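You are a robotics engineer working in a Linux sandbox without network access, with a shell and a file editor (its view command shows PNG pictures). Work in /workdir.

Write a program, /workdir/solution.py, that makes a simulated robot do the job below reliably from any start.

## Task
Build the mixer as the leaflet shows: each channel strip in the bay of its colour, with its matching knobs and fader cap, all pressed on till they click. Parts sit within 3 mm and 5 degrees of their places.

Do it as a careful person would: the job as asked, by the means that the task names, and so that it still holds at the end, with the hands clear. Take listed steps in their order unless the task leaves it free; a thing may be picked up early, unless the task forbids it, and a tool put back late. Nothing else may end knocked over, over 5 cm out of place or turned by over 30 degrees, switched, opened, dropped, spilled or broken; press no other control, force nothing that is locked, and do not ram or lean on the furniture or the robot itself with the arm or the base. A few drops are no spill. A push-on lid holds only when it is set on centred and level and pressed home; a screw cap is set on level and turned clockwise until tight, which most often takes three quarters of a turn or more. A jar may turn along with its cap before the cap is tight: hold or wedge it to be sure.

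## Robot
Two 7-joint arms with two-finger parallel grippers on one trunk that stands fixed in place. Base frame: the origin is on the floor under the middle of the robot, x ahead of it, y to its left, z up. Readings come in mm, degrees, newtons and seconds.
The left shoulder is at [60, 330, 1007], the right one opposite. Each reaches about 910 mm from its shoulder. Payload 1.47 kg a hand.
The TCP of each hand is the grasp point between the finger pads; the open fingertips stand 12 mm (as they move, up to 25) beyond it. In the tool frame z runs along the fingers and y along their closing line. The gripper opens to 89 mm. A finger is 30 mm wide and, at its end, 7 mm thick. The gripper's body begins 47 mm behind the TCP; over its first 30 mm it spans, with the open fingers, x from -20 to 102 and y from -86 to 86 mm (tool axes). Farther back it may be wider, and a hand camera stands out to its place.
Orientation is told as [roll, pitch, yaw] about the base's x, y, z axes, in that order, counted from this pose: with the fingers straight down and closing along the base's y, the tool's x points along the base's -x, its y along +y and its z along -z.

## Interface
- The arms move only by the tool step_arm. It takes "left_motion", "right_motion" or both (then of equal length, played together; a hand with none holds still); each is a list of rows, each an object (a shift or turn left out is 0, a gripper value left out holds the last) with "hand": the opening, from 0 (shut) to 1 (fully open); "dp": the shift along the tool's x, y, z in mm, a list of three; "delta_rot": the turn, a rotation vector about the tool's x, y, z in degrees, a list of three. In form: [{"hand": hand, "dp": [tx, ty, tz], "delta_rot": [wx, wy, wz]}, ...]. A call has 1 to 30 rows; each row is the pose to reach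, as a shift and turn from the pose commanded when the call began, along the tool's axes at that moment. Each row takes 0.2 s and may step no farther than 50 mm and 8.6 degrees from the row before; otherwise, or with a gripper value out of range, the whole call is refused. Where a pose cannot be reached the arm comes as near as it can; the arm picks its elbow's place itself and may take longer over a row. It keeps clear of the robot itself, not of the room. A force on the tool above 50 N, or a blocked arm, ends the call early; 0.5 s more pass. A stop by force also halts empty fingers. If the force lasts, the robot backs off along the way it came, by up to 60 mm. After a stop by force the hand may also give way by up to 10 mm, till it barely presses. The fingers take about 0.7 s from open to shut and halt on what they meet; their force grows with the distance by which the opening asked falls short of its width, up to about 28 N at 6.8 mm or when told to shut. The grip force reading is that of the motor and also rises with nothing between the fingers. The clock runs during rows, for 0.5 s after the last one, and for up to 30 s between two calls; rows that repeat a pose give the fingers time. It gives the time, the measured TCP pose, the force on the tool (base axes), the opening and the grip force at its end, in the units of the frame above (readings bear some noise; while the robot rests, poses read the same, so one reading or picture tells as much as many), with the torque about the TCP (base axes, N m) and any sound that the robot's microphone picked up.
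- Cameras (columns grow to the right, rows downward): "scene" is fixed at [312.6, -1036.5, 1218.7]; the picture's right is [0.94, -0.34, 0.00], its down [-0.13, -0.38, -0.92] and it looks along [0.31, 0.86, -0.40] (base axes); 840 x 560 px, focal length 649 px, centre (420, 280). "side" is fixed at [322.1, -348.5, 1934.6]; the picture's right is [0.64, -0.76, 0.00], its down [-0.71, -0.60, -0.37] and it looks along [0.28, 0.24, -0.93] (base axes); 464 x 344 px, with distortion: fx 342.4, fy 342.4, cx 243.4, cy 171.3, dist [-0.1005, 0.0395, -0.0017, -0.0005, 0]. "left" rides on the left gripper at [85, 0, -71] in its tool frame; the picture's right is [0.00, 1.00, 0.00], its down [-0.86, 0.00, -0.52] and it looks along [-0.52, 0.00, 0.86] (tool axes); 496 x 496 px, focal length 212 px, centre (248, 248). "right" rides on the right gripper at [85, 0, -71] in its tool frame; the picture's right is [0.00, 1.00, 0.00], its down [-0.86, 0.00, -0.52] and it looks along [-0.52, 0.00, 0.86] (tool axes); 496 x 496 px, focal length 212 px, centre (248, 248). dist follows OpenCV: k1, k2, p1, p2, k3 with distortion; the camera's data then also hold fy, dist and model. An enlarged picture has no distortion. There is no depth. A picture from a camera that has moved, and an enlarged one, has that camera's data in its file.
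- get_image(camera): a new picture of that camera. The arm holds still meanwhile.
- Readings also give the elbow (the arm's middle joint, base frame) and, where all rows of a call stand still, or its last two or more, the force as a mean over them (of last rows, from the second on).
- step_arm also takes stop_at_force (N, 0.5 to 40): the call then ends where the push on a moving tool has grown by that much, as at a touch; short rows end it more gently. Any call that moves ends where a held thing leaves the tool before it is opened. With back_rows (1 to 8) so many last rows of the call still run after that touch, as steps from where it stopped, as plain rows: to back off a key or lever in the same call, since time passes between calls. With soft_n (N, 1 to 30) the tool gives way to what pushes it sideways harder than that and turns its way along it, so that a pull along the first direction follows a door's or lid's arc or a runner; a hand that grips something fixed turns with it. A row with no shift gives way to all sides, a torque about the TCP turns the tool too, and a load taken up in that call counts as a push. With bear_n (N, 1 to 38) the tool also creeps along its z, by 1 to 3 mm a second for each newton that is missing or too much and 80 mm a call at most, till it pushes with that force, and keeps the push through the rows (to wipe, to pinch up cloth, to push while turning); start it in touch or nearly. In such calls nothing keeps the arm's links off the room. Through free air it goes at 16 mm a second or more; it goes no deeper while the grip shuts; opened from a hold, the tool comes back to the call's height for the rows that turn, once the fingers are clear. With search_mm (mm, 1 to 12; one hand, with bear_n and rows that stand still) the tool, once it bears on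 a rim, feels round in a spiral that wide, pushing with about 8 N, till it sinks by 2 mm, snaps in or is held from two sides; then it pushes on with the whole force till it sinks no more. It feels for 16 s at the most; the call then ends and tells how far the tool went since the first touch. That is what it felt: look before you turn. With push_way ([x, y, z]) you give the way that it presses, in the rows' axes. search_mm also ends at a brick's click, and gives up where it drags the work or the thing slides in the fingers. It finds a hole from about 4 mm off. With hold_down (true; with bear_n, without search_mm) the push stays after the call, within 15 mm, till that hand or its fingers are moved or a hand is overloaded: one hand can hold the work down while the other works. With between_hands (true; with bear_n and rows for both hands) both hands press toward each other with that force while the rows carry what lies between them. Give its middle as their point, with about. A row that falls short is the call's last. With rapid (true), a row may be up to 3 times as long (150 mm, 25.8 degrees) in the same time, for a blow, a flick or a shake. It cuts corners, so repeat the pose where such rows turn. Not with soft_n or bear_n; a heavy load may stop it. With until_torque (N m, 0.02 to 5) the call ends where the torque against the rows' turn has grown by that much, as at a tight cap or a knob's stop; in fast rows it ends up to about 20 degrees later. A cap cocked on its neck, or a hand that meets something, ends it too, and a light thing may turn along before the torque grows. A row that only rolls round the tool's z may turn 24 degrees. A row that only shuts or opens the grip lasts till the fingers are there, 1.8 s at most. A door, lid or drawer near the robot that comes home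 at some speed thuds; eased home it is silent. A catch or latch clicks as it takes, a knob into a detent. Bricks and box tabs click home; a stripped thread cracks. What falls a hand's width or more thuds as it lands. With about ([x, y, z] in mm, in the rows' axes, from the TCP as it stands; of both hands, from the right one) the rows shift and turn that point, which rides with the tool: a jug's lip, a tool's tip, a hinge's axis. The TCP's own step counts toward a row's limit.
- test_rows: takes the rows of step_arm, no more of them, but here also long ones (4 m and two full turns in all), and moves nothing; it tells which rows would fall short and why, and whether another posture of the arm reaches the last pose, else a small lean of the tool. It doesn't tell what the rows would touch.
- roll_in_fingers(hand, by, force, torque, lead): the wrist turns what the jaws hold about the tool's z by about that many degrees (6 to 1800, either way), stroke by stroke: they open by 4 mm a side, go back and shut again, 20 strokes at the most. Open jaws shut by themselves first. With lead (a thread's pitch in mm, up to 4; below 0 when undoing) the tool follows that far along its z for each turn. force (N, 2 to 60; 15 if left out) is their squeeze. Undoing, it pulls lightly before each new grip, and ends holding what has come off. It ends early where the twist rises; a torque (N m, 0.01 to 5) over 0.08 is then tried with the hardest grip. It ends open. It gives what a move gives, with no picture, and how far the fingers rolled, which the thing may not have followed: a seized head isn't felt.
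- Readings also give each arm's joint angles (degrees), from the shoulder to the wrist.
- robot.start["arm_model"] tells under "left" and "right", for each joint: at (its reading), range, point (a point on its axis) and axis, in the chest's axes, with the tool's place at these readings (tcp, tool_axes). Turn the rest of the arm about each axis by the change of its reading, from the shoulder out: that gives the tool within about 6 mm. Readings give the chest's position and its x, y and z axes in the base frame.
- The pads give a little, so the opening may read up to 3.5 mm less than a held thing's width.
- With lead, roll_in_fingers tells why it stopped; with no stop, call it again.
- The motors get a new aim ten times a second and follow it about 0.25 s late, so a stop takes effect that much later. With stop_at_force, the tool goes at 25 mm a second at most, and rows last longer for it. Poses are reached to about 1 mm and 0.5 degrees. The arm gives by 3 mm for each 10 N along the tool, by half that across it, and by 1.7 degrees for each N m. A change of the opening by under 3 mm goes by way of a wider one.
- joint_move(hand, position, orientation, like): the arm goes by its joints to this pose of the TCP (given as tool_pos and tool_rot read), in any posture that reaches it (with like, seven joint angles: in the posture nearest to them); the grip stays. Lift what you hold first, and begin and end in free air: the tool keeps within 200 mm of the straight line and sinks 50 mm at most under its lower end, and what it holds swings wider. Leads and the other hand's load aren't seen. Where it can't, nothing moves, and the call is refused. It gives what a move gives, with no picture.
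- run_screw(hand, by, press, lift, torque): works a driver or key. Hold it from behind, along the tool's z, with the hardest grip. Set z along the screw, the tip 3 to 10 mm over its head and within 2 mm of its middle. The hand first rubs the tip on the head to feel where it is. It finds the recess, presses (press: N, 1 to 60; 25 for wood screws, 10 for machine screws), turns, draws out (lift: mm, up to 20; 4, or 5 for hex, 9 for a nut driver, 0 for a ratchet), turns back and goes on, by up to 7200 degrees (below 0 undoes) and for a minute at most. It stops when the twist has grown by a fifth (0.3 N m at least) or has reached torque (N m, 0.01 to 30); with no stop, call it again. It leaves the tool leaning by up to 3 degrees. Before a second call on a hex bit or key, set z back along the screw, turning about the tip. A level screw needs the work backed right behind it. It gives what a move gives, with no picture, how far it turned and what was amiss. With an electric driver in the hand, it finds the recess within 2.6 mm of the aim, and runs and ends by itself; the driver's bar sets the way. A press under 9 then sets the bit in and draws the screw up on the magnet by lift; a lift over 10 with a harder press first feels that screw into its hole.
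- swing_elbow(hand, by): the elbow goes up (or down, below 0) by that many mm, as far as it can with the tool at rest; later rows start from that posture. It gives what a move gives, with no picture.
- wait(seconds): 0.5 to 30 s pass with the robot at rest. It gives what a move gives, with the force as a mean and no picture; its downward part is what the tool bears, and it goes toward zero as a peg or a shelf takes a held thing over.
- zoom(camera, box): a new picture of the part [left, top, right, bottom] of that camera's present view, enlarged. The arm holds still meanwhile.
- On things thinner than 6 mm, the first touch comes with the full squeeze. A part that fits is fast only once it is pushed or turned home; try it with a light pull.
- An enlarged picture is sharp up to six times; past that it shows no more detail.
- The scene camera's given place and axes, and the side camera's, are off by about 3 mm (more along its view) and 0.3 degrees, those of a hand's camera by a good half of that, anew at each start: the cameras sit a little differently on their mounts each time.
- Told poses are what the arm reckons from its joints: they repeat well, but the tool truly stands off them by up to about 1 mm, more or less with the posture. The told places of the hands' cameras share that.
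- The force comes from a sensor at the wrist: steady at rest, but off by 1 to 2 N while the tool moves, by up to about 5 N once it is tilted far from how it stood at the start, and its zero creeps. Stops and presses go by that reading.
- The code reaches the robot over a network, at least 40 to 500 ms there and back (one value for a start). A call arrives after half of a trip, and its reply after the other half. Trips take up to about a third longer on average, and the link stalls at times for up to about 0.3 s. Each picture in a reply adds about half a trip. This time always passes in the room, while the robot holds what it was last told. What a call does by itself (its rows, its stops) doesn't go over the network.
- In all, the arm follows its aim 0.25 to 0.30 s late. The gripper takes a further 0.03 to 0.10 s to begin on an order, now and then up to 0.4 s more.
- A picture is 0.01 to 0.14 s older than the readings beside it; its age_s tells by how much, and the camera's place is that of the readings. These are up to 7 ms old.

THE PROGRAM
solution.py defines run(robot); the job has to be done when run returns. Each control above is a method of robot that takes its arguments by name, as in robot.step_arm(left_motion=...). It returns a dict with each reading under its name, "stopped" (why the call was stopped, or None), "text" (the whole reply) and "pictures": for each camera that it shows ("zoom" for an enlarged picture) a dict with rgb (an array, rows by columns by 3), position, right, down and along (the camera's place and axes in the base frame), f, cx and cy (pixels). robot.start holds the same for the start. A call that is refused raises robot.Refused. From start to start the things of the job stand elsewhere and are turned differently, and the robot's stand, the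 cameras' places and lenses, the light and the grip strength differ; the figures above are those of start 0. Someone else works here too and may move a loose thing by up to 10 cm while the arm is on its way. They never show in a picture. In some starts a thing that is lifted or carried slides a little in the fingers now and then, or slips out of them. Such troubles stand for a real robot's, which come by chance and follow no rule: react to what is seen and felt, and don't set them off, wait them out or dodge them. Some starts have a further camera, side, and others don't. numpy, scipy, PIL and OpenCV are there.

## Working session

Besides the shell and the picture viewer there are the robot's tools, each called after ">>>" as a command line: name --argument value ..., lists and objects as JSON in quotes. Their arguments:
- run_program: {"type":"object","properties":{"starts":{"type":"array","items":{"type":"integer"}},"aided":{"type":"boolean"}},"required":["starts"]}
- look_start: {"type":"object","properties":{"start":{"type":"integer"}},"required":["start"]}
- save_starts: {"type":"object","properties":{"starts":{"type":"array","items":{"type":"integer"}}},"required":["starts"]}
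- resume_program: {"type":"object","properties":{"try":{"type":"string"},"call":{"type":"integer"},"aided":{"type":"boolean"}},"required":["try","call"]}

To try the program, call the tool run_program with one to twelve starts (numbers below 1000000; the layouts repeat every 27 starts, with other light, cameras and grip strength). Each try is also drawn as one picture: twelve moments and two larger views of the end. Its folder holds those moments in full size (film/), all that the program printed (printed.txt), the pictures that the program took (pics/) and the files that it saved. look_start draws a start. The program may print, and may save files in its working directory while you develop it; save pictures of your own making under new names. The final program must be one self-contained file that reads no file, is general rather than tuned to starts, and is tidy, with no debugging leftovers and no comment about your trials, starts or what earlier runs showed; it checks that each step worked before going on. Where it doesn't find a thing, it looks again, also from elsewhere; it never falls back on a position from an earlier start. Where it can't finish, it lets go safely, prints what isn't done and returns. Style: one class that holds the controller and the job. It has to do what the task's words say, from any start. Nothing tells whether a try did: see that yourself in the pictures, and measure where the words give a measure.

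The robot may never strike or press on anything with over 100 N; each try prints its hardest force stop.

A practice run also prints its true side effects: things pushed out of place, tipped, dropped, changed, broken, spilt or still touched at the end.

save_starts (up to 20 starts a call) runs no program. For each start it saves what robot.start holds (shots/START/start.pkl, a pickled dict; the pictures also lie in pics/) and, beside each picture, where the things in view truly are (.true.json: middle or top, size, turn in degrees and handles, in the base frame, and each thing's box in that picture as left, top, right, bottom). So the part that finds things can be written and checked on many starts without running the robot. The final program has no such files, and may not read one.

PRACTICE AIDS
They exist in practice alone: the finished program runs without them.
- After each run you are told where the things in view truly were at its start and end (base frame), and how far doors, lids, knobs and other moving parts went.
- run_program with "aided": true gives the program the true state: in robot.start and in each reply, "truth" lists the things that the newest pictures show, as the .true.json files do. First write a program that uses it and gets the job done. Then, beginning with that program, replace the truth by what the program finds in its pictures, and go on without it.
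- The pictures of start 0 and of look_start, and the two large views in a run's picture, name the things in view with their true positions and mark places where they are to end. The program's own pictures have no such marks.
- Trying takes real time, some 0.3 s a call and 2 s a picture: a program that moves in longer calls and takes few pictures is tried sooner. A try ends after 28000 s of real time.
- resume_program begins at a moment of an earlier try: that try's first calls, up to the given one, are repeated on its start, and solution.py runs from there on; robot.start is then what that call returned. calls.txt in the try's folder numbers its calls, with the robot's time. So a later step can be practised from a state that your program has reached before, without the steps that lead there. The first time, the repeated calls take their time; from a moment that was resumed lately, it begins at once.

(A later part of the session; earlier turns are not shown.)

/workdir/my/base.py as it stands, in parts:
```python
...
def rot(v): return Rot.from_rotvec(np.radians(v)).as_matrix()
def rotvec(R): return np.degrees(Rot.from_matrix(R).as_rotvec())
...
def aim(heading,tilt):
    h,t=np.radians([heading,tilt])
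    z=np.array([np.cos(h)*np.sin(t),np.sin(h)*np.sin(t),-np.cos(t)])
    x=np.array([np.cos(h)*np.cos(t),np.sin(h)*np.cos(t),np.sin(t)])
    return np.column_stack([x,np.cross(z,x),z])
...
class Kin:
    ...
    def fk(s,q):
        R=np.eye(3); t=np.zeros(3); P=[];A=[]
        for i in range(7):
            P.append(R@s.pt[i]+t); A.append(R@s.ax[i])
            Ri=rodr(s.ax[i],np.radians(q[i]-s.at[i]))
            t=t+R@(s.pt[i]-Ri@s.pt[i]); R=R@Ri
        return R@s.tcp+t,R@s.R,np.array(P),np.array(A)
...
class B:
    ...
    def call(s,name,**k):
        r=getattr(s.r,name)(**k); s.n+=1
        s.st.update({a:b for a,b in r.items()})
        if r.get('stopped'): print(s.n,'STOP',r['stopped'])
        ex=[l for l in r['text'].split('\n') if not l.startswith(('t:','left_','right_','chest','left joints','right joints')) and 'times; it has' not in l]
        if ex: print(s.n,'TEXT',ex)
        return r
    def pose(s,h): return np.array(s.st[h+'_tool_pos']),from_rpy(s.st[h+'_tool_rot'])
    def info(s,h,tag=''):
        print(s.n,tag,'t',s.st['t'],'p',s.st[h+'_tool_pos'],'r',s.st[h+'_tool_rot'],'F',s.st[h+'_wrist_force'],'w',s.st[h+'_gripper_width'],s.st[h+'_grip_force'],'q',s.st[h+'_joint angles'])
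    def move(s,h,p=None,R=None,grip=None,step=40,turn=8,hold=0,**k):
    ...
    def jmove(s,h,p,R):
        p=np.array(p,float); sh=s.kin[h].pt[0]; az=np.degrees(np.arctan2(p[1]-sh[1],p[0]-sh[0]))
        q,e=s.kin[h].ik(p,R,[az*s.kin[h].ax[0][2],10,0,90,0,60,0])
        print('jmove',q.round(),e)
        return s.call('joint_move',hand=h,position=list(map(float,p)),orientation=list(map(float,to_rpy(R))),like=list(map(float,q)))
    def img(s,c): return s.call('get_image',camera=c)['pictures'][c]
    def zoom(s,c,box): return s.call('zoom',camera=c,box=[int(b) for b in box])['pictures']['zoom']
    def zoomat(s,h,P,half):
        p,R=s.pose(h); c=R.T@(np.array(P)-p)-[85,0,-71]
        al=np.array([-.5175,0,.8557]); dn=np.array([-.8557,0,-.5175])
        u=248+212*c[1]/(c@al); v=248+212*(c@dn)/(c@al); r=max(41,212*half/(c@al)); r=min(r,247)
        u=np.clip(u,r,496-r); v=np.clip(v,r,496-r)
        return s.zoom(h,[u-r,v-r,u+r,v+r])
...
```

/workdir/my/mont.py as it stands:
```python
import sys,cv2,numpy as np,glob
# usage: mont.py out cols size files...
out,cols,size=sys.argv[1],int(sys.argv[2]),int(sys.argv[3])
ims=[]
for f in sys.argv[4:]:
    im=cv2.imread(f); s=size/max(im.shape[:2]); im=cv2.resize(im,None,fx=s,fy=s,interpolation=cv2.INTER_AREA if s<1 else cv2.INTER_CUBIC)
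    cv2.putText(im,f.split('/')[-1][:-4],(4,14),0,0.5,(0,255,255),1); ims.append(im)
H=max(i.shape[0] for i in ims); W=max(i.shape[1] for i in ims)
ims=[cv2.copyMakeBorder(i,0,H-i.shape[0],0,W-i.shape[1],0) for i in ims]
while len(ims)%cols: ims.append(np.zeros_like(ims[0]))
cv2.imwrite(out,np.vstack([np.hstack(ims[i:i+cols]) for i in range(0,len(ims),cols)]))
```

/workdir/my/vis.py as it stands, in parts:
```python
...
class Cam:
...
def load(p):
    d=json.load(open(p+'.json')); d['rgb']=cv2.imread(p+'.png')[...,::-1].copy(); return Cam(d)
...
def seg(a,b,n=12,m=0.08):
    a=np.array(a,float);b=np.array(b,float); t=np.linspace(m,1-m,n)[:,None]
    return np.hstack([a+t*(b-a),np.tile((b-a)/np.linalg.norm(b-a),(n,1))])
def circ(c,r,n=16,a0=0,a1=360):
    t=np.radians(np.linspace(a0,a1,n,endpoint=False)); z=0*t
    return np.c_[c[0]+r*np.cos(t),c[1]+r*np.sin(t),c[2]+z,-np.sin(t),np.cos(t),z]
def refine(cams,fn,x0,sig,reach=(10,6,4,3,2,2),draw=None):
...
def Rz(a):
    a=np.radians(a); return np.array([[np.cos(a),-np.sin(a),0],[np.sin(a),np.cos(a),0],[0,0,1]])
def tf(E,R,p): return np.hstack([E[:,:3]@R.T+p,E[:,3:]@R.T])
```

```bash
cd /workdir
cat > my/x.py <<'E'
np.set_printoptions(suppress=True,precision=2,linewidth=150)
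CAL={'right':np.array([0.48,1.29,-2.71,-0.03,0.01,-0.06]),'left':np.array([-1.2,-1.36,5.57,0.05,0.16,-0.11])}
AL=np.array([-.5175,0,.8557])
def fix(pic,h):
    x=CAL[h]; c=Cam(pic); c.c=c.c+x[:3]@c.R; c.R=rot(x[3:]).T@c.R; return c
def frame_edges(dividers=True):
    E=[]
    for i in range(-2,3):
        y=i*42
        for s in(-1,1):
            if dividers: E.append(seg([-65.75,y+s*17.7,0],[65.75,y+s*17.7,0],10))
            E.append(seg([92,y+s*18.7,19],[101.5,y+s*18.7,19],2,.35))
        for u in(91.85,101.45): E.append(seg([u,y-14,19],[u,y+14,19],4))
        if dividers:
            for u in(-65.75,65.75): E.append(seg([u,y+20,0],[u,y+22,0],2,.2))
    return np.vstack(E)
PLATE=np.vstack([seg([-80,-20.6,0],[80,-20.6,0],30),seg([-80,20.6,0],[80,20.6,0],30),seg([80,-20,0],[80,20,0]),seg([-80,-20,0],[-80,20,0]),seg([-62,1.75,0],[-7,1.75,0]),seg([-62,-1.75,0],[-7,-1.75,0])])
def fit(cams,E,p,R,sig=(5,5,5,3,3,3),reach=(12,8,6,4,3,2,2),draw=None):
    x,sd,r=refine(cams,lambda x,k:tf(E,rot(x[3:])@R,p+x[:3]),np.zeros(6),sig,reach,draw)
    R=rot(x[3:])@R; print('fit',p+x[:3],Rot.from_matrix(R).as_euler('xyz',degrees=True),'sd',sd,r)
    return p+x[:3],R
def corner(R,w):
    tip=np.interp(w,[0,14,41,88.8],[23.5,24,22.5,11.5]); return R@[-16,0,tip]
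def go(b,h,p,R=None,n=2,**k):
    b.move(h,p,R,hold=2,**k)
    for i in range(n):
        q,Q=b.pose(h); print('  err',q-p,rotvec(Q@(Q if R is None else R).T))
        if np.linalg.norm(q-p)<.2: break
        b.move(h,p,R,hold=2)
def strip_in(b,p,R,bay,pf,Rf,tilt=35,name='s'):
    h='left'
    hd=np.degrees(np.arctan2(R[1,0],R[0,0])); T=R@aim(0,tilt)
    G=p+R@[-10,0,-12]-corner(T,41)
    b.move(h,G+[0,0,70],T,grip=54); go(b,h,G,T); b.info(h,'at')
    b.move(h,grip=0,hold=3); b.info(h,'closed')
    b.move(h,G+[0,0,90],T,hold=2); b.info(h,'lifted')
    q,Q=b.pose(h)
    c=fix(b.zoomat(h,p+[0,0,90],95),h); ph,Rh=fit([c],PLATE,p+q-G,R,draw=name+'_hand.png')
    pt=pf+Rf@[7.5,84-42*bay,3]
    Tp=Rf@Rh.T@Q; Gp=pt+Rf@Rh.T@(q-ph)
    b.move(h,Gp+[0,0,90],Tp); go(b,h,Gp+[0,0,42],Tp); b.info(h,'over')
    c=fix(b.img(h),h); fit([c],PLATE,pt+[0,0,42],Rf,draw=name+'_over.png'); fit([c],frame_edges(),pf,Rf,reach=(4,3,2,2))
    b.zoom('scene',[380,180,560,300])
    b.move(h,Gp+[0,0,14],Tp,stop_at_force=6,hold=2); b.info(h,'down')
    b.move(h,grip=48,hold=4); b.info(h,'open')
    b.move(h,Gp+[0,0,45],Tp,hold=2)
    c=fix(b.zoomat(h,pt,95),h); fit([c],PLATE,pt,Rf,draw=name+'_in.png')
    Pp=pt+Rf@[-5,0,0]-corner(Tp,18)
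    b.move(h,Pp+[0,0,25],Tp,grip=18,hold=3)
    b.move(h,Pp+[0,0,-10],Tp,stop_at_force=3); b.info(h,'touch'); print('height',b.pose(h)[0]-Pp)
    for k in range(8):
        r=b.move(h,b.pose(h)[0]+[0,0,-1],hold=2); b.info(h,'press')
        if 'click' in r['text'] or r[h+'_wrist_force'][2]>35: break
    b.move(h,Pp+[0,0,40],Tp,hold=2)
    c=fix(b.zoomat(h,pt,95),h); fit([c],PLATE,pt,Rf,draw=name+'_end.png')
    b.move(h,Pp+[-50,0,100],Tp,hold=2)
E
cat > my/e3.py <<'E'
def run(robot):
    b=B(robot); h='left'
    b.jmove('right',[560,-330,1020],aim(0,31))
    b.jmove('left',[560,300,1020],aim(0,31))
    R=aim(0,40); P=np.array([735,-20,800]); b.move(h,P-220*R@AL-R@[85,0,-71],R,hold=3); b.info(h)
    pf,Rf=fit([fix(b.zoomat(h,[745,-50,800],130),h)],frame_edges(),np.array([732.3,-52.25,801]),np.eye(3),draw='f.png')
    Rf=Rz(np.degrees(np.arctan2(Rf[1,0],Rf[0,0])))
    strip_in(b,np.array([629.9,207.1,804.2]),Rz(-1.3),0,pf,Rf,name='r')
    strip_in(b,np.array([628.9,144.1,804.2]),Rz(-1.3),2,pf,Rf,name='g')
E
sed -i "s/if ex: print(s.n,'TEXT',ex)/ex=[l for l in ex if l!='taken' and not l.startswith('stops so')]\n        if ex: print(s.n,'TEXT',ex)/" my/base.py
cat my/base.py my/vis.py my/x.py my/e3.py > solution.py
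```

```text
(no output)
```

>>> run_program --starts '[0]'

```text
start 0: the program ran to its end; ended at 99 s after 64 calls; force stops 0; side effects: none; picture: runs/008_start0/film.png
truly, at the start (base frame, mm): channel strip middle [629.0, 207.0, 793.0], turned -91.0 degrees; mixer knob middle [503.0, -516.0, 768.0], turned 104.0 degrees; mixer knob middle [606.0, -62.0, 768.0], turned -47.0 degrees; fader cap middle [662.0, -409.0, 774.0], turned 37.0 degrees; channel strip middle [652.0, 479.0, 789.0], turned 47.0 degrees; mixer knob middle [684.0, -323.0, 776.0], turned -26.0 degrees; mixer knob middle [759.0, -465.0, 768.0], turned 16.0 degrees; fader cap middle [665.0, -629.0, 766.0], turned -114.0 degrees; channel strip middle [628.0, 144.0, 793.0], turned -91.0 degrees; mixer knob middle [586.0, -449.0, 776.0], turned -137.0 degrees; mixer knob middle [529.0, -95.0, 768.0], turned -107.0 degrees; fader cap middle [611.0, -399.0, 774.0], turned 25.0 degrees; channel strip middle [632.0, 333.0, 793.0], turned -91.0 degrees; mixer knob middle [535.0, -445.0, 768.0], turned -86.0 degrees; mixer knob middle [580.0, -219.0, 768.0], turned 140.0 degrees; fader cap middle [658.0, -257.0, 774.0], turned -122.0 degrees
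truly, at the end (base frame, mm): channel strip middle [740.0, 34.0, 793.0], turned -90.0 degrees; mixer knob middle [503.0, -516.0, 768.0], turned 104.0 degrees; mixer knob middle [606.0, -62.0, 768.0], turned -47.0 degrees; fader cap middle [662.0, -409.0, 774.0], turned 37.0 degrees; channel strip middle [652.0, 479.0, 789.0], turned 47.0 degrees; mixer knob middle [684.0, -323.0, 776.0], turned -26.0 degrees; mixer knob middle [759.0, -465.0, 768.0], turned 16.0 degrees; fader cap middle [665.0, -629.0, 766.0], turned -114.0 degrees; channel strip middle [740.0, -50.0, 793.0], turned -90.0 degrees; mixer knob middle [586.0, -449.0, 776.0], turned -137.0 degrees; mixer knob middle [529.0, -95.0, 768.0], turned -107.0 degrees; fader cap middle [611.0, -399.0, 774.0], turned 25.0 degrees; channel strip middle [632.0, 333.0, 793.0], turned -91.0 degrees; mixer knob middle [535.0, -445.0, 768.0], turned -86.0 degrees; mixer knob middle [580.0, -219.0, 768.0], turned 140.0 degrees; fader cap middle [658.0, -257.0, 774.0], turned -122.0 degrees
 0.98 0.45 0.07] [0.21]
  err [-0.45 -0.26 -0.06] [ 0.12 -0.03 -0.22]
  err [-0.15  0.74 -0.26] [-0.29  0.17  0.29]
45 over t 73.0 p [729.9, -50.2, 862.1] r [-0.4, 35.1, 179.7] F [0.1, 0.0, -1.7] w 40.8 27.9 q [26.5, 49.9, 9.4, 71.9, -45.3, 35.4, 62.8]
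fit [740.42 -50.58 845.48] [0.71 0.1  0.15] sd [0.55 0.09 0.48 1.31 0.64 0.1 ] [0.11]
fit [732.33 -50.13 800.93] [-0.37  0.13  0.15] sd [0.19 0.18 0.3  0.26 0.26 0.11] [0.4]
48 down t 76.2 p [730.2, -49.5, 833.8] r [-0.4, 35.3, -180.0] F [1.9, -0.2, -1.5] w 40.8 27.9 q [27.4, 52.4, 7.6, 71.9, -46.7, 33.0, 65.4]
49 open t 78.4 p [730.1, -49.8, 834.2] r [-0.4, 35.3, -180.0] F [0.2, 0.1, -0.1] w 48.4 0.1 q [27.4, 52.4, 7.6, 71.8, -46.6, 33.0, 65.4]
fit [740.5  -50.37 805.14] [-0.01  0.22  0.31] sd [0.42 0.06 0.24 0.72 0.62 0.08] [0.15]
53 STOP stopped in row 1 (left hand): the force on the tool changed by as much as was asked; the commanded pose now lies on the row's line, as far along as the tool got
53 TEXT ['heard: snap', "stopped in row 1 (left hand): the force on the tool changed by as much as was asked; the commanded pose now lies on the row's line, as far along as the tool got"]
53 touch t 84.0 p [734.9, -51.1, 835.3] r [-0.4, 35.3, 180.0] F [-0.1, 0.2, 0.0] w 18.4 0.1 q [27.6, 53.4, 7.4, 70.0, -45.6, 33.5, 64.2]
height [ 0.47 -0.62  2.53]
54 press t 85.3 p [733.8, -50.8, 834.6] r [-0.4, 35.3, 180.0] F [0.0, -0.1, 0.0] w 18.4 0.1 q [27.6, 53.2, 7.3, 70.4, -45.7, 33.3, 64.4]
55 press t 86.7 p [733.8, -50.8, 834.5] r [-0.3, 35.3, -180.0] F [0.2, 0.1, 2.0] w 18.4 0.0 q [27.6, 53.2, 7.2, 70.4, -45.7, 33.2, 64.5]
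56 press t 88.2 p [733.8, -50.9, 834.4] r [-0.3, 35.4, -180.0] F [-0.4, 0.6, 3.4] w 18.4 0.2 q [27.7, 53.2, 7.2, 70.5, -45.7, 33.2, 64.5]
57 press t 89.6 p [733.8, -50.9, 834.4] r [-0.3, 35.4, -180.0] F [-1.0, 1.0, 4.5] w 18.4 0.1 q [27.7, 53.2, 7.2, 70.5, -45.8, 33.1, 64.6]
58 press t 91.0 p [734.0, -50.9, 834.4] r [-0.3, 35.1, 180.0] F [-1.6, 0.5, 5.3] w 18.4 0.0 q [27.5, 53.4, 7.5, 70.2, -45.4, 33.4, 64.0]
59 press t 92.4 p [734.0, -51.1, 834.4] r [-0.4, 35.1, 180.0] F [-2.4, 1.6, 6.7] w 18.4 0.0 q [27.6, 53.4, 7.4, 70.1, -45.4, 33.5, 64.0]
60 press t 93.8 p [734.0, -51.1, 834.3] r [-0.3, 35.1, 180.0] F [-3.0, 1.4, 7.7] w 18.4 0.2 q [27.5, 53.4, 7.5, 70.1, -45.4, 33.4, 64.0]
61 press t 95.2 p [734.1, -51.1, 834.3] r [-0.3, 35.1, 180.0] F [-3.4, 1.7, 8.8] w 18.8 0.9 q [27.5, 53.4, 7.4, 70.1, -45.4, 33.4, 64.1]
fit [740.92 -50.26 804.35] [-0.12  0.62  0.29] sd [0.44 0.06 0.29 0.74 0.69 0.09] [0.13]
```

```bash
cd /workdir; R=runs/008_start0; head -42 $R/printed.txt | cut -c1-135 | grep -v STOP; python3 my/mont.py my/m.png 3 500 $R/f.png $R/r_hand.png $R/g_over.png $(ls $R/pics/*zoom.png | sed -n 7p) $R/g_in.png $R/g_end.png
```

```text
jmove [  0. -15.  -0. 136.  -0.  28.   0.] 0.03927530434933234
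jmove [  3. -15.   1. 136.  -4.  28.   7.] 0.09550878529560641
3  t 10.7 p [682.7, -19.6, 908.9] r [0.0, 39.8, -179.8] F [-0.1, 0.2, 0.0] w 88.8 0.1 q [25.2, 33.5, 8.7, 92.5, -55.2, 29.8, 74.5]
fit [732.5  -50.38 801.11] [-0.22  0.31  0.21] sd [0.18 0.08 0.2  0.13 0.19 0.07] [0.41]
  err [0.2  0.78 0.09] [ 0.09  0.3  -0.24]
  err [-0.7   0.88 -0.31] [-0.09 -0.2   0.24]
8 at t 19.2 p [620.2, 207.2, 819.7] r [0.1, 35.2, 178.5] F [-0.1, 0.6, 0.0] w 54.0 0.1 q [14.8, 23.0, -9.9, 122.3, -83.7, -0.8, 89.4]
9 closed t 21.3 p [620.2, 207.1, 819.9] r [0.0, 35.2, 178.5] F [0.4, -0.1, 0.0] w 40.8 27.9 q [14.8, 23.0, -9.8, 122.3, -83.6, -0.7, 89
10 lifted t 23.1 p [620.1, 207.0, 909.6] r [-0.2, 35.0, 178.5] F [-0.2, -0.1, -1.8] w 40.8 27.6 q [-0.8, 9.3, 10.6, 129.3, -43.0, 9.2, 
fit [630.15 206.08 892.76] [ 0.03  0.32 -1.15] sd [0.37 0.06 0.32 0.97 0.43 0.07] [0.16]
  err [ 0.26 -0.64  0.1 ] [ 0.11 -0.18  0.  ]
  err [ 0.46 -0.04 -0.4 ] [ 0.11 -0.08  0.  ]
15 over t 30.3 p [729.4, 34.8, 862.9] r [0.1, 34.8, -179.9] F [0.0, 0.3, -1.6] w 40.8 27.9 q [17.4, 41.2, 10.0, 87.2, -47.7, 26.8, 61.7
fit [740.31  34.15 843.74] [-0.54 -1.3   0.4 ] sd [0.57 0.09 0.26 0.87 0.63 0.12] [0.21]
fit [732.4  -50.43 801.04] [-0.24  0.18  0.28] sd [0.43 0.37 0.7  0.31 0.28 0.22] [0.27]
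18 down t 33.5 p [730.1, 33.9, 835.7] r [-0.2, 35.5, 179.9] F [2.6, -0.2, -0.9] w 40.8 28.3 q [19.4, 43.8, 7.0, 87.1, -50.6, 23.8, 65.6
19 open t 35.6 p [729.4, 34.4, 834.9] r [-0.2, 35.5, 179.9] F [-0.3, 0.1, 0.3] w 48.4 0.1 q [19.5, 43.7, 6.9, 87.3, -50.8, 23.6, 65.9]
fit [736.91  34.35 808.3 ] [ 1.72 -4.22  0.92] sd [0.46 0.09 0.55 1.43 0.71 0.11] [0.43]
23 TEXT ['heard: snap', "stopped in row 1 (left hand): the force on the tool changed by as much as was asked; the commanded pose now li
23 touch t 41.2 p [733.8, 33.4, 834.6] r [-0.3, 35.3, 179.9] F [0.0, 0.2, 0.7] w 18.4 0.0 q [19.6, 44.6, 6.9, 85.9, -49.5, 24.1, 64.5]
height [-0.21 -0.16  1.83]
24 press t 42.5 p [733.8, 33.3, 834.6] r [-0.2, 35.4, 179.9] F [0.2, 0.3, 2.2] w 18.4 0.1 q [19.6, 44.6, 6.8, 85.9, -49.6, 24.0, 64.6]
25 press t 43.9 p [733.8, 33.3, 834.5] r [-0.2, 35.4, 179.9] F [-0.5, 0.7, 3.8] w 18.4 0.1 q [19.7, 44.6, 6.7, 85.9, -49.7, 23.9, 64.7]
26 press t 45.3 p [733.8, 33.3, 834.5] r [-0.2, 35.5, 179.9] F [-1.1, 1.2, 5.0] w 18.4 0.1 q [19.7, 44.6, 6.7, 86.0, -49.7, 23.9, 64.7]
27 press t 46.8 p [733.8, 33.3, 834.5] r [-0.2, 35.5, 179.9] F [-1.8, 1.5, 6.1] w 18.4 0.1 q [19.7, 44.6, 6.7, 86.0, -49.7, 23.9, 64.8]
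28 press t 48.2 p [733.8, 33.2, 834.4] r [-0.2, 35.5, 179.9] F [-2.5, 1.7, 7.3] w 18.4 0.2 q [19.8, 44.6, 6.6, 85.9, -49.8, 23.8, 64.8]
29 press t 49.6 p [733.8, 33.1, 834.4] r [-0.3, 35.6, 179.9] F [-3.1, 2.0, 8.4] w 18.8 0.9 q [19.8, 44.6, 6.6, 85.9, -49.8, 23.8, 64.9]
30 press t 51.1 p [733.8, 33.0, 834.4] r [-0.3, 35.6, 179.9] F [-3.8, 2.3, 9.7] w 18.8 1.2 q [19.8, 44.7, 6.5, 85.9, -49.8, 23.8, 64.9]
31 press t 52.5 p [733.9, 32.9, 834.3] r [-0.3, 35.6, 179.9] F [-4.5, 2.8, 11.1] w 18.8 0.7 q [19.9, 44.7, 6.5, 85.9, -49.9, 23.8, 65.0
fit [740.75  33.61 804.24] [0.02 0.66 0.41] sd [0.43 0.06 0.28 0.76 0.66 0.09] [0.2]
  err [ 0.2  -0.82  0.19] [ 0.08  0.1  -0.14]
  err [0.4  0.08 0.59] [-0.58 -0.19 -0.1 ]
38 at t 62.4 p [618.4, 144.7, 819.3] r [-0.1, 34.9, 178.6] F [0.0, 0.1, -0.3] w 54.4 0.1 q [20.0, 24.1, -6.3, 120.5, -74.7, 5.5, 86.6]
39 closed t 64.2 p [618.3, 144.6, 819.3] r [-0.1, 34.9, 178.6] F [0.6, -0.1, -0.1] w 40.8 27.8 q [20.0, 24.1, -6.3, 120.5, -74.7, 5.5, 
40 lifted t 66.1 p [619.2, 144.1, 909.5] r [-0.1, 34.9, 178.6] F [0.0, 0.2, -1.7] w 40.8 27.8 q [10.3, 11.9, 7.1, 124.4, -46.8, 14.1, 5
fit [629.29 143.28 893.62] [-0.12  0.18 -1.29] sd [0.38 0.07 0.34 0.98 0.45 0.07] [0.21]
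  err [-0.45 -0.26 -0.06] [ 0.12 -0.03 -0.22]
  err [-0.15  0.74 -0.26] [-0.29  0.17  0.29]
45 over t 73.0 p [729.9, -50.2, 862.1] r [-0.4, 35.1, 179.7] F [0.1, 0.0, -1.7] w 40.8 27.9 q [26.5, 49.9, 9.4, 71.9, -45.3, 35.4, 62.8
fit [740.42 -50.58 845.48] [0.71 0.1  0.15] sd [0.55 0.09 0.48 1.31 0.64 0.1 ] [0.11]
fit [732.33 -50.13 800.93] [-0.37  0.13  0.15] sd [0.19 0.18 0.3  0.26 0.26 0.11] [0.4]
```

View /workdir/my/m.png

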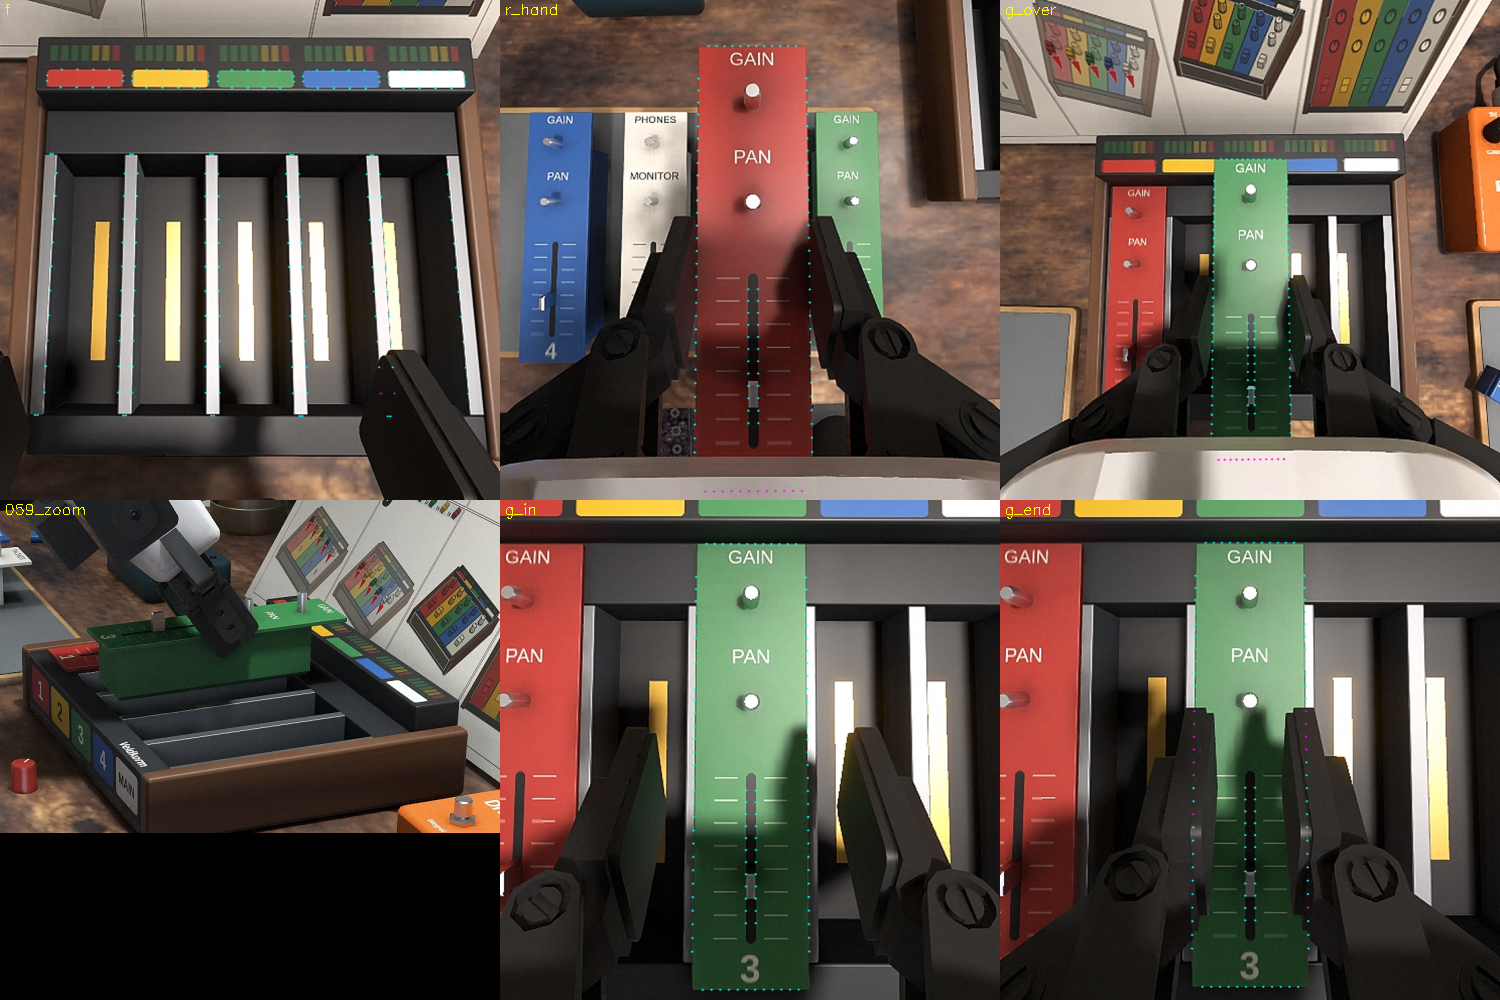

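```bash
cd /workdir
cat > my/e4.py <<'E'
def knob_top(r=6.4): return circ([0,0,0],r,32)
def run(robot):
    b=B(robot); h='right'; log=[]
    b.move('left',[560,300,1020],aim(0,31))
    def look(P,d,hd,tl,off=(0,0,0)):
        R=aim(hd,tl); b.move(h,np.array(P)-d*R@AL-R@[85,0,-71]+off,R,hold=2)
    P=[580,-219,768]
    for a in[(190,0,31),(200,10,62)]:
        look(P,*a); log.append(b.zoomat(h,P,15)); b.info(h)
    P=[535,-445,768]
    for a in[(200,0,31),(190,0,20,(110,0,0))]:
        look(P,*a); log.append(b.zoomat(h,P,15)); b.info(h)
    look([700,-50,800],230,20,35)
    # tracking
    p0,R=b.pose(h); cmd=np.zeros(3)
    for d in[(1,0,0),(.3,0,0),(.3,0,0),(.3,0,0),(-.3,0,0),(-.3,0,0),(-.3,0,0),(0,.3,0),(0,.3,0),(0,.3,0),(0,-.3,0),(0,-.3,0),(0,0,-10),(0,0,-10),(0,0,-10),(0,0,0)]:
        cmd+=d; b.call('step_arm',right_motion=[{'dp':list(R.T@np.array(d,float))}]*2); print(cmd,b.pose(h)[0]-p0-cmd,rotvec(b.pose(h)[1]@R.T))
    pickle.dump(log,open('log.pkl','wb'))
    T=aim(26,38); p=np.array([606,-62,761.5+17])
    look(p,170,26,38); c=fix(b.zoomat(h,p,15),h); log.append(c.rgb)
    p,_=fit([c],knob_top(),p,np.eye(3),sig=(5,5,.01,.01,.01,.01),reach=(20,12,8,4,3,2),draw='k0.png')
    G=p+[0,0,-17+4]-corner(T,15)
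    b.move(h,G+[0,0,40],T,grip=30,hold=2); b.move(h,G,T,stop_at_force=4,hold=2); b.info(h,'at')
    b.move(h,grip=0,hold=3); b.info(h,'closed'); G=b.pose(h)[0]
    b.move(h,G+[0,0,90],T,hold=2); b.info(h,'lifted'); q,Q=b.pose(h)
    c=fix(b.zoomat(h,p+q-G,15),h)
    ph,_=fit([c],knob_top(),p+q-G,np.eye(3),sig=(5,5,.01,.01,.01,.01),reach=(30,20,12,8,4,3,2),draw='k1.png')
    S=np.array([732.3+7.5+58,-52.25+84,802.2+16])
    Gp=S+[0,0,17]+q-ph
    b.move(h,Gp+[-20,-10,25],T,hold=2); b.info(h,'near')
    c=fix(b.zoomat(h,S,15),h)
    S,_=fit([c],circ([0,0,0],2.25,24),S,np.eye(3),sig=(5,5,.01,.01,.01,.01),reach=(20,12,8,4,3,2),draw='k2.png')
    Gp=S+[0,0,17]+q-ph
    b.move(h,Gp+[0,0,15],T,hold=2);b.move(h,Gp+[0,0,3],T,hold=2); b.info(h,'above'); print(b.pose(h)[0]-Gp)
    b.zoom('scene',[440,180,540,260])
    for k in range(20):
        r=b.call('step_arm',right_motion=[{'dp':list(T.T@[0,0,-1.5])}]*2); print(b.pose(h)[0]-Gp,r['right_wrist_force'])
        if 'heard' in r['text'] or r['right_wrist_force'][2]>14: break
    b.zoom('scene',[440,180,540,260])
    b.move(h,grip=26,hold=3); b.move(h,b.pose(h)[0]+[0,0,40],T,hold=2)
    b.zoomat(h,S,25)
E
sed -i 's/\[23.5,24,22.5,11.5\]/[24.8,25,23.5,12.5]/' my/x.py
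cat my/base.py my/vis.py my/x.py my/e4.py > solution.py
```

```text
(no output)
```

>>> resume_program --try "008_start0" --call 64

```text
start 0: the program ran to its end; ended at 171 s after 53 calls; force stops 0; side effects: none; picture: runs/009_start0/film.png
truly, at the start (base frame, mm): channel strip middle [629.0, 207.0, 793.0], turned -91.0 degrees; mixer knob middle [503.0, -516.0, 768.0], turned 104.0 degrees; mixer knob middle [606.0, -62.0, 768.0], turned -47.0 degrees; fader cap middle [662.0, -409.0, 774.0], turned 37.0 degrees; channel strip middle [652.0, 479.0, 789.0], turned 47.0 degrees; mixer knob middle [684.0, -323.0, 776.0], turned -26.0 degrees; mixer knob middle [759.0, -465.0, 768.0], turned 16.0 degrees; fader cap middle [665.0, -629.0, 766.0], turned -114.0 degrees; channel strip middle [628.0, 144.0, 793.0], turned -91.0 degrees; mixer knob middle [586.0, -449.0, 776.0], turned -137.0 degrees; mixer knob middle [529.0, -95.0, 768.0], turned -107.0 degrees; fader cap middle [611.0, -399.0, 774.0], turned 25.0 degrees; channel strip middle [632.0, 333.0, 793.0], turned -91.0 degrees; mixer knob middle [535.0, -445.0, 768.0], turned -86.0 degrees; mixer knob middle [580.0, -219.0, 768.0], turned 140.0 degrees; fader cap middle [658.0, -257.0, 774.0], turned -122.0 degrees
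truly, at the end (base frame, mm): channel strip middle [740.0, 34.0, 793.0], turned -90.0 degrees; mixer knob middle [503.0, -516.0, 768.0], turned 104.0 degrees; mixer knob middle [798.0, 34.0, 815.0], turned -45.0 degrees; fader cap middle [662.0, -409.0, 774.0], turned 37.0 degrees; channel strip middle [652.0, 479.0, 789.0], turned 47.0 degrees; mixer knob middle [684.0, -323.0, 776.0], turned -26.0 degrees; mixer knob middle [759.0, -465.0, 768.0], turned 16.0 degrees; fader cap middle [665.0, -629.0, 766.0], turned -114.0 degrees; channel strip middle [740.0, -50.0, 793.0], turned -90.0 degrees; mixer knob middle [586.0, -449.0, 776.0], turned -137.0 degrees; mixer knob middle [529.0, -95.0, 768.0], turned -107.0 degrees; fader cap middle [611.0, -399.0, 774.0], turned 25.0 degrees; channel strip middle [632.0, 333.0, 793.0], turned -91.0 degrees; mixer knob middle [535.0, -445.0, 768.0], turned -86.0 degrees; mixer knob middle [580.0, -219.0, 768.0], turned 140.0 degrees; fader cap middle [658.0, -257.0, 774.0], turned -122.0 degrees
, 38.7, 175.0]
7  t 111.4 p [499.0, -445.9, 862.6] r [-0.3, 30.9, 179.7] F [0.3, -0.3, -0.8] w 88.8 0.0 q [-115.6, 31.1, 88.2, 147.2, -74.4, 14.3, 35.6]
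9  t 113.9 p [625.9, -444.3, 858.9] r [0.2, 20.0, -179.9] F [0.2, -0.4, -0.6] w 88.8 0.0 q [-76.1, 43.3, 69.9, 116.3, -60.1, 39.3, 26.3]
[1. 0. 0.] [ 0.3  0.  -0.1] [-0.   0.   0.1]
[1.3 0.  0. ] [-0.1  0.  -0.1] [-0.   0.   0.1]
[1.6 0.  0. ] [-0.4  0.  -0.1] [-0.   0.   0.1]
[1.9 0.  0. ] [ 0.1 -0.4  0. ] [-0.   0.   0.1]
[1.6 0.  0. ] [ 0.3 -0.4  0. ] [-0.08 -0.03  0.04]
[1.3 0.  0. ] [-0.3 -0.3 -0.1] [-0.08 -0.03  0.04]
[1. 0. 0.] [ 0.  -0.3 -0.1] [-0.   0.   0.1]
[1.  0.3 0. ] [ 0.  -0.6 -0.1] [-0.   0.   0.1]
[1.  0.6 0. ] [ 0.3  0.2 -0.1] [-0.   0.   0.1]
[1.  0.9 0. ] [ 0.2  0.  -0.1] [-0.   0.   0.1]
[1.  0.6 0. ] [ 0.2  0.3 -0.1] [-0.   0.   0.1]
[1.  0.3 0. ] [ 0.3  0.5 -0.1] [-0.   0.   0.1]
[  1.    0.3 -10. ] [ 0.1  0.2 -0.2] [-0.08 -0.03  0.04]
[  1.    0.3 -20. ] [-0.3 -0.3 -0.5] [-0.08 -0.03  0.04]
[  1.    0.3 -30. ] [ 0.6 -0.5  0. ] [-0.   0.   0.1]
[  1.    0.3 -30. ] [ 0.5 -0.5  0. ] [-0.08 -0.03  0.04]
fit [606.39 -63.74 778.5 ] [ 0. -0. -0.] sd [0.14 0.07 0.01 0.01 0.01 0.01] [1.3]
30 at t 143.7 p [604.6, -64.8, 794.9] r [0.0, 38.0, -154.0] F [0.3, -0.5, -0.6] w 29.6 0.0 q [-29.1, 47.7, 54.2, 115.5, -110.8, 23.2, 79.7]
31 closed t 145.5 p [604.6, -64.8, 795.0] r [0.0, 38.0, -154.0] F [0.2, -0.6, -0.5] w 15.2 27.9 q [-29.1, 47.7, 54.2, 115.5, -110.8, 23.2, 79.7]
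32 lifted t 147.3 p [604.1, -64.6, 884.8] r [0.0, 38.0, -154.0] F [0.4, -0.6, -0.9] w 15.2 28.1 q [-36.4, 36.3, 62.9, 119.2, -87.7, 21.8, 63.2]
fit [606.55 -64.43 868.3 ] [ 0. -0.  0.] sd [0.05 0.06 0.01 0.01 0.01 0.01] [1.48]
34 near t 149.9 p [775.5, 21.0, 876.1] r [0.3, 38.0, -154.1] F [0.4, -0.8, -0.9] w 15.2 27.8 q [-6.3, 65.7, 55.9, 68.5, -76.1, 37.6, 36.7]
fit [797.78  31.94 818.2 ] [-0.  0. -0.] sd [0.08 0.1  0.01 0.01 0.01 0.01] [1.61]
37 above t 153.1 p [795.0, 31.6, 855.3] r [-0.6, 38.0, -154.2] F [0.2, -0.6, -0.8] w 15.2 27.8 q [-1.6, 71.8, 55.2, 58.8, -74.2, 37.6, 31.6]
[-0.33 -0.17  3.6 ]
[-0.53 -0.17  1.2 ] [0.4, -0.6, -0.6]
[-0.43 -0.17  0.5 ] [0.5, -0.5, -0.5]
[-0.13  0.23 -0.9 ] [1.3, 0.6, 0.6]
[-0.13  0.33 -3.  ] [1.3, 0.2, -0.8]
[-0.23  0.13 -3.5 ] [1.9, 1.4, 0.1]
[ 0.27  0.23 -6.4 ] [0.7, 0.4, -0.4]
[ 0.07  0.33 -7.4 ] [0.4, 0.0, -0.5]
[-0.03  0.33 -8.8 ] [0.9, 0.5, -0.4]
[ 0.37  0.13 -9.6 ] [0.4, 0.0, 0.1]
[ 0.47  0.23 -9.8 ] [0.0, -0.4, 1.9]
49 TEXT ['heard: snap']
[  0.17   0.43 -10.9 ] [0.6, 0.8, 2.1]
```

```bash
cd /workdir; R=runs/009_start0; head -3 $R/printed.txt | cut -c1-170; Z=($(ls $R/pics/*zoom.png)); python3 my/mont.py my/m.png 5 360 ${Z[@]:0:4} $R/k0.png $R/k1.png $R/k2.png ${Z[@]: -3}
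```

```text
3  t 104.2 p [543.9, -218.7, 853.6] r [0.1, 31.1, -179.8] F [0.2, -0.5, -0.8] w 88.8 0.0 q [-6.8, 5.8, 14.1, 140.9, -62.7, 5.5, 67.9]
5  t 107.0 p [501.3, -232.6, 831.0] r [0.2, 61.9, -169.8] F [0.1, -0.7, -1.0] w 88.8 0.1 q [-33.9, 3.0, 46.7, 154.6, -174.4, 38.7, 175.0]
7  t 111.4 p [499.0, -445.9, 862.6] r [-0.3, 30.9, 179.7] F [0.3, -0.3, -0.8] w 88.8 0.0 q [-115.6, 31.1, 88.2, 147.2, -74.4, 14.3, 35.6]
```

View /workdir/my/m.png

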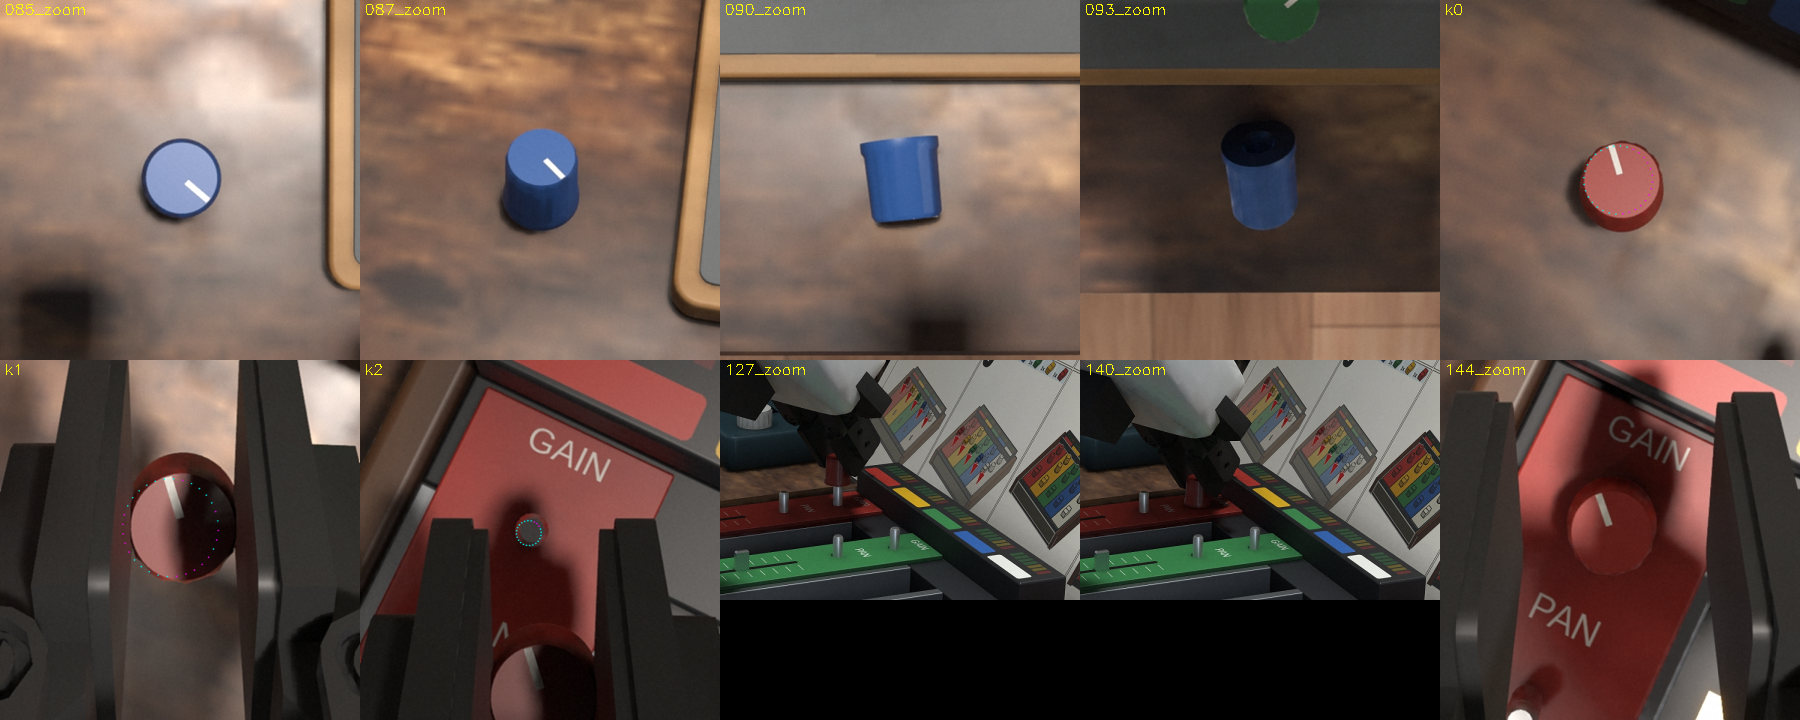

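```bash
cd /workdir
cat > my/t.py <<'E'
import sys; sys.path.insert(0,'my')
from base import *
np.set_printoptions(suppress=True,precision=2,linewidth=150)
d=pickle.load(open('shots/0/start.pkl','rb'))
for h,a,b,stop in[('left',[1,20,7,134,-115,59,154],[-45,38,0,110,84,76,-146],[473.8,454.3,788.9]),('right',[-14,19,-19,144,117,68,-161],[20,33,7,119,-82,78,151],[442.3,-378.6,787.5])]:
    k=Kin(d['arm_model'][h],np.array(d['chest position'])); a=np.array(a);b=np.array(b)
    r=[(np.linalg.norm(k.fk(a+t*(b-a))[0]-stop),t) for t in np.linspace(0,1,201)]; t=min(r)[1]
    print(min(r),k.fk(a+t*(b-a))[0],k.fk(a+t*(b-a))[1][:,2],min(k.fk(a+t*(b-a))[0][2] for t in np.linspace(0,1,21)))
    print(k.fk(np.zeros(7)))
E
python3 my/t.py; sed -n 30,56p runs/007_start0/calls.txt | tr '\n' ';'
```

```text
(np.float64(29.620877925487783), np.float64(0.8300000000000001)) [489.84 437.28 770.72] [ 0.13 -0.82 -0.56] 734.4271926629212
(array([ -40.94,  329.99, 1889.19]), array([[-1., -0.,  0.],
       [ 0., -1.,  0.],
       [ 0.,  0.,  1.]]), array([[  60.  ,  329.9 , 1006.8 ],
       [  60.  ,  329.9 , 1006.8 ],
       [  60.01,  329.92, 1299.83],
       [ 112.46,  329.89, 1299.82],
       [  34.98,  329.88, 1642.35],
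       [  34.98,  329.88, 1642.35],
       [ -41.  ,  329.96, 1739.39]]), array([[ 0.,  0., -1.],
       [ 0.,  1.,  0.],
       [-0.,  0., -1.],
       [ 0.,  1., -0.],
       [-0., -0., -1.],
       [ 0.,  1., -0.],
       [-0., -0., -1.]]))
(np.float64(14.316413235599981), np.float64(0.85)) [ 447.89 -384.65  775.79] [-0.18 -0.85 -0.5 ] 744.6430938854487
(array([ -41.  , -330.01, 1889.1 ]), array([[-1.,  0., -0.],
       [-0., -1.,  0.],
       [-0.,  0.,  1.]]), array([[  60.  , -330.1 , 1006.8 ],
       [  60.  , -330.1 , 1006.8 ],
       [  60.03, -330.09, 1299.79],
       [ 112.48, -330.09, 1299.81],
       [  34.97, -330.06, 1642.34],
       [  34.97, -330.06, 1642.34],
       [ -41.01, -330.04, 1739.3 ]]), array([[ 0.,  0.,  1.],
       [-0.,  1.,  0.],
       [-0.,  0.,  1.],
       [ 0.,  1.,  0.],
       [-0.,  0.,  1.],
       [ 0.,  1., -0.],
       [-0.,  0.,  1.]]))
30 42.3 s get_image;31 46.4 s joint_move;32 47.7 s wait;33 48.0 s zoom;34 53.0 s joint_move;35 54.2 s wait;36 54.6 s zoom;37 59.9 s joint_move;38 61.1 s wait;39 61.4 s zoom;40 64.8 s joint_move;41 66.2 s wait;42 66.5 s zoom;43 68.0 s joint_move;44 69.4 s wait;45 69.7 s zoom;46 72.1 s joint_move;47 73.4 s wait;48 73.8 s zoom;49 78.1 s joint_move;50 79.3 s wait;51 79.6 s zoom;52 84.1 s joint_move;53 85.4 s wait;54 85.7 s zoom;55 88.9 s joint_move;56 93.7 s joint_move;
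```

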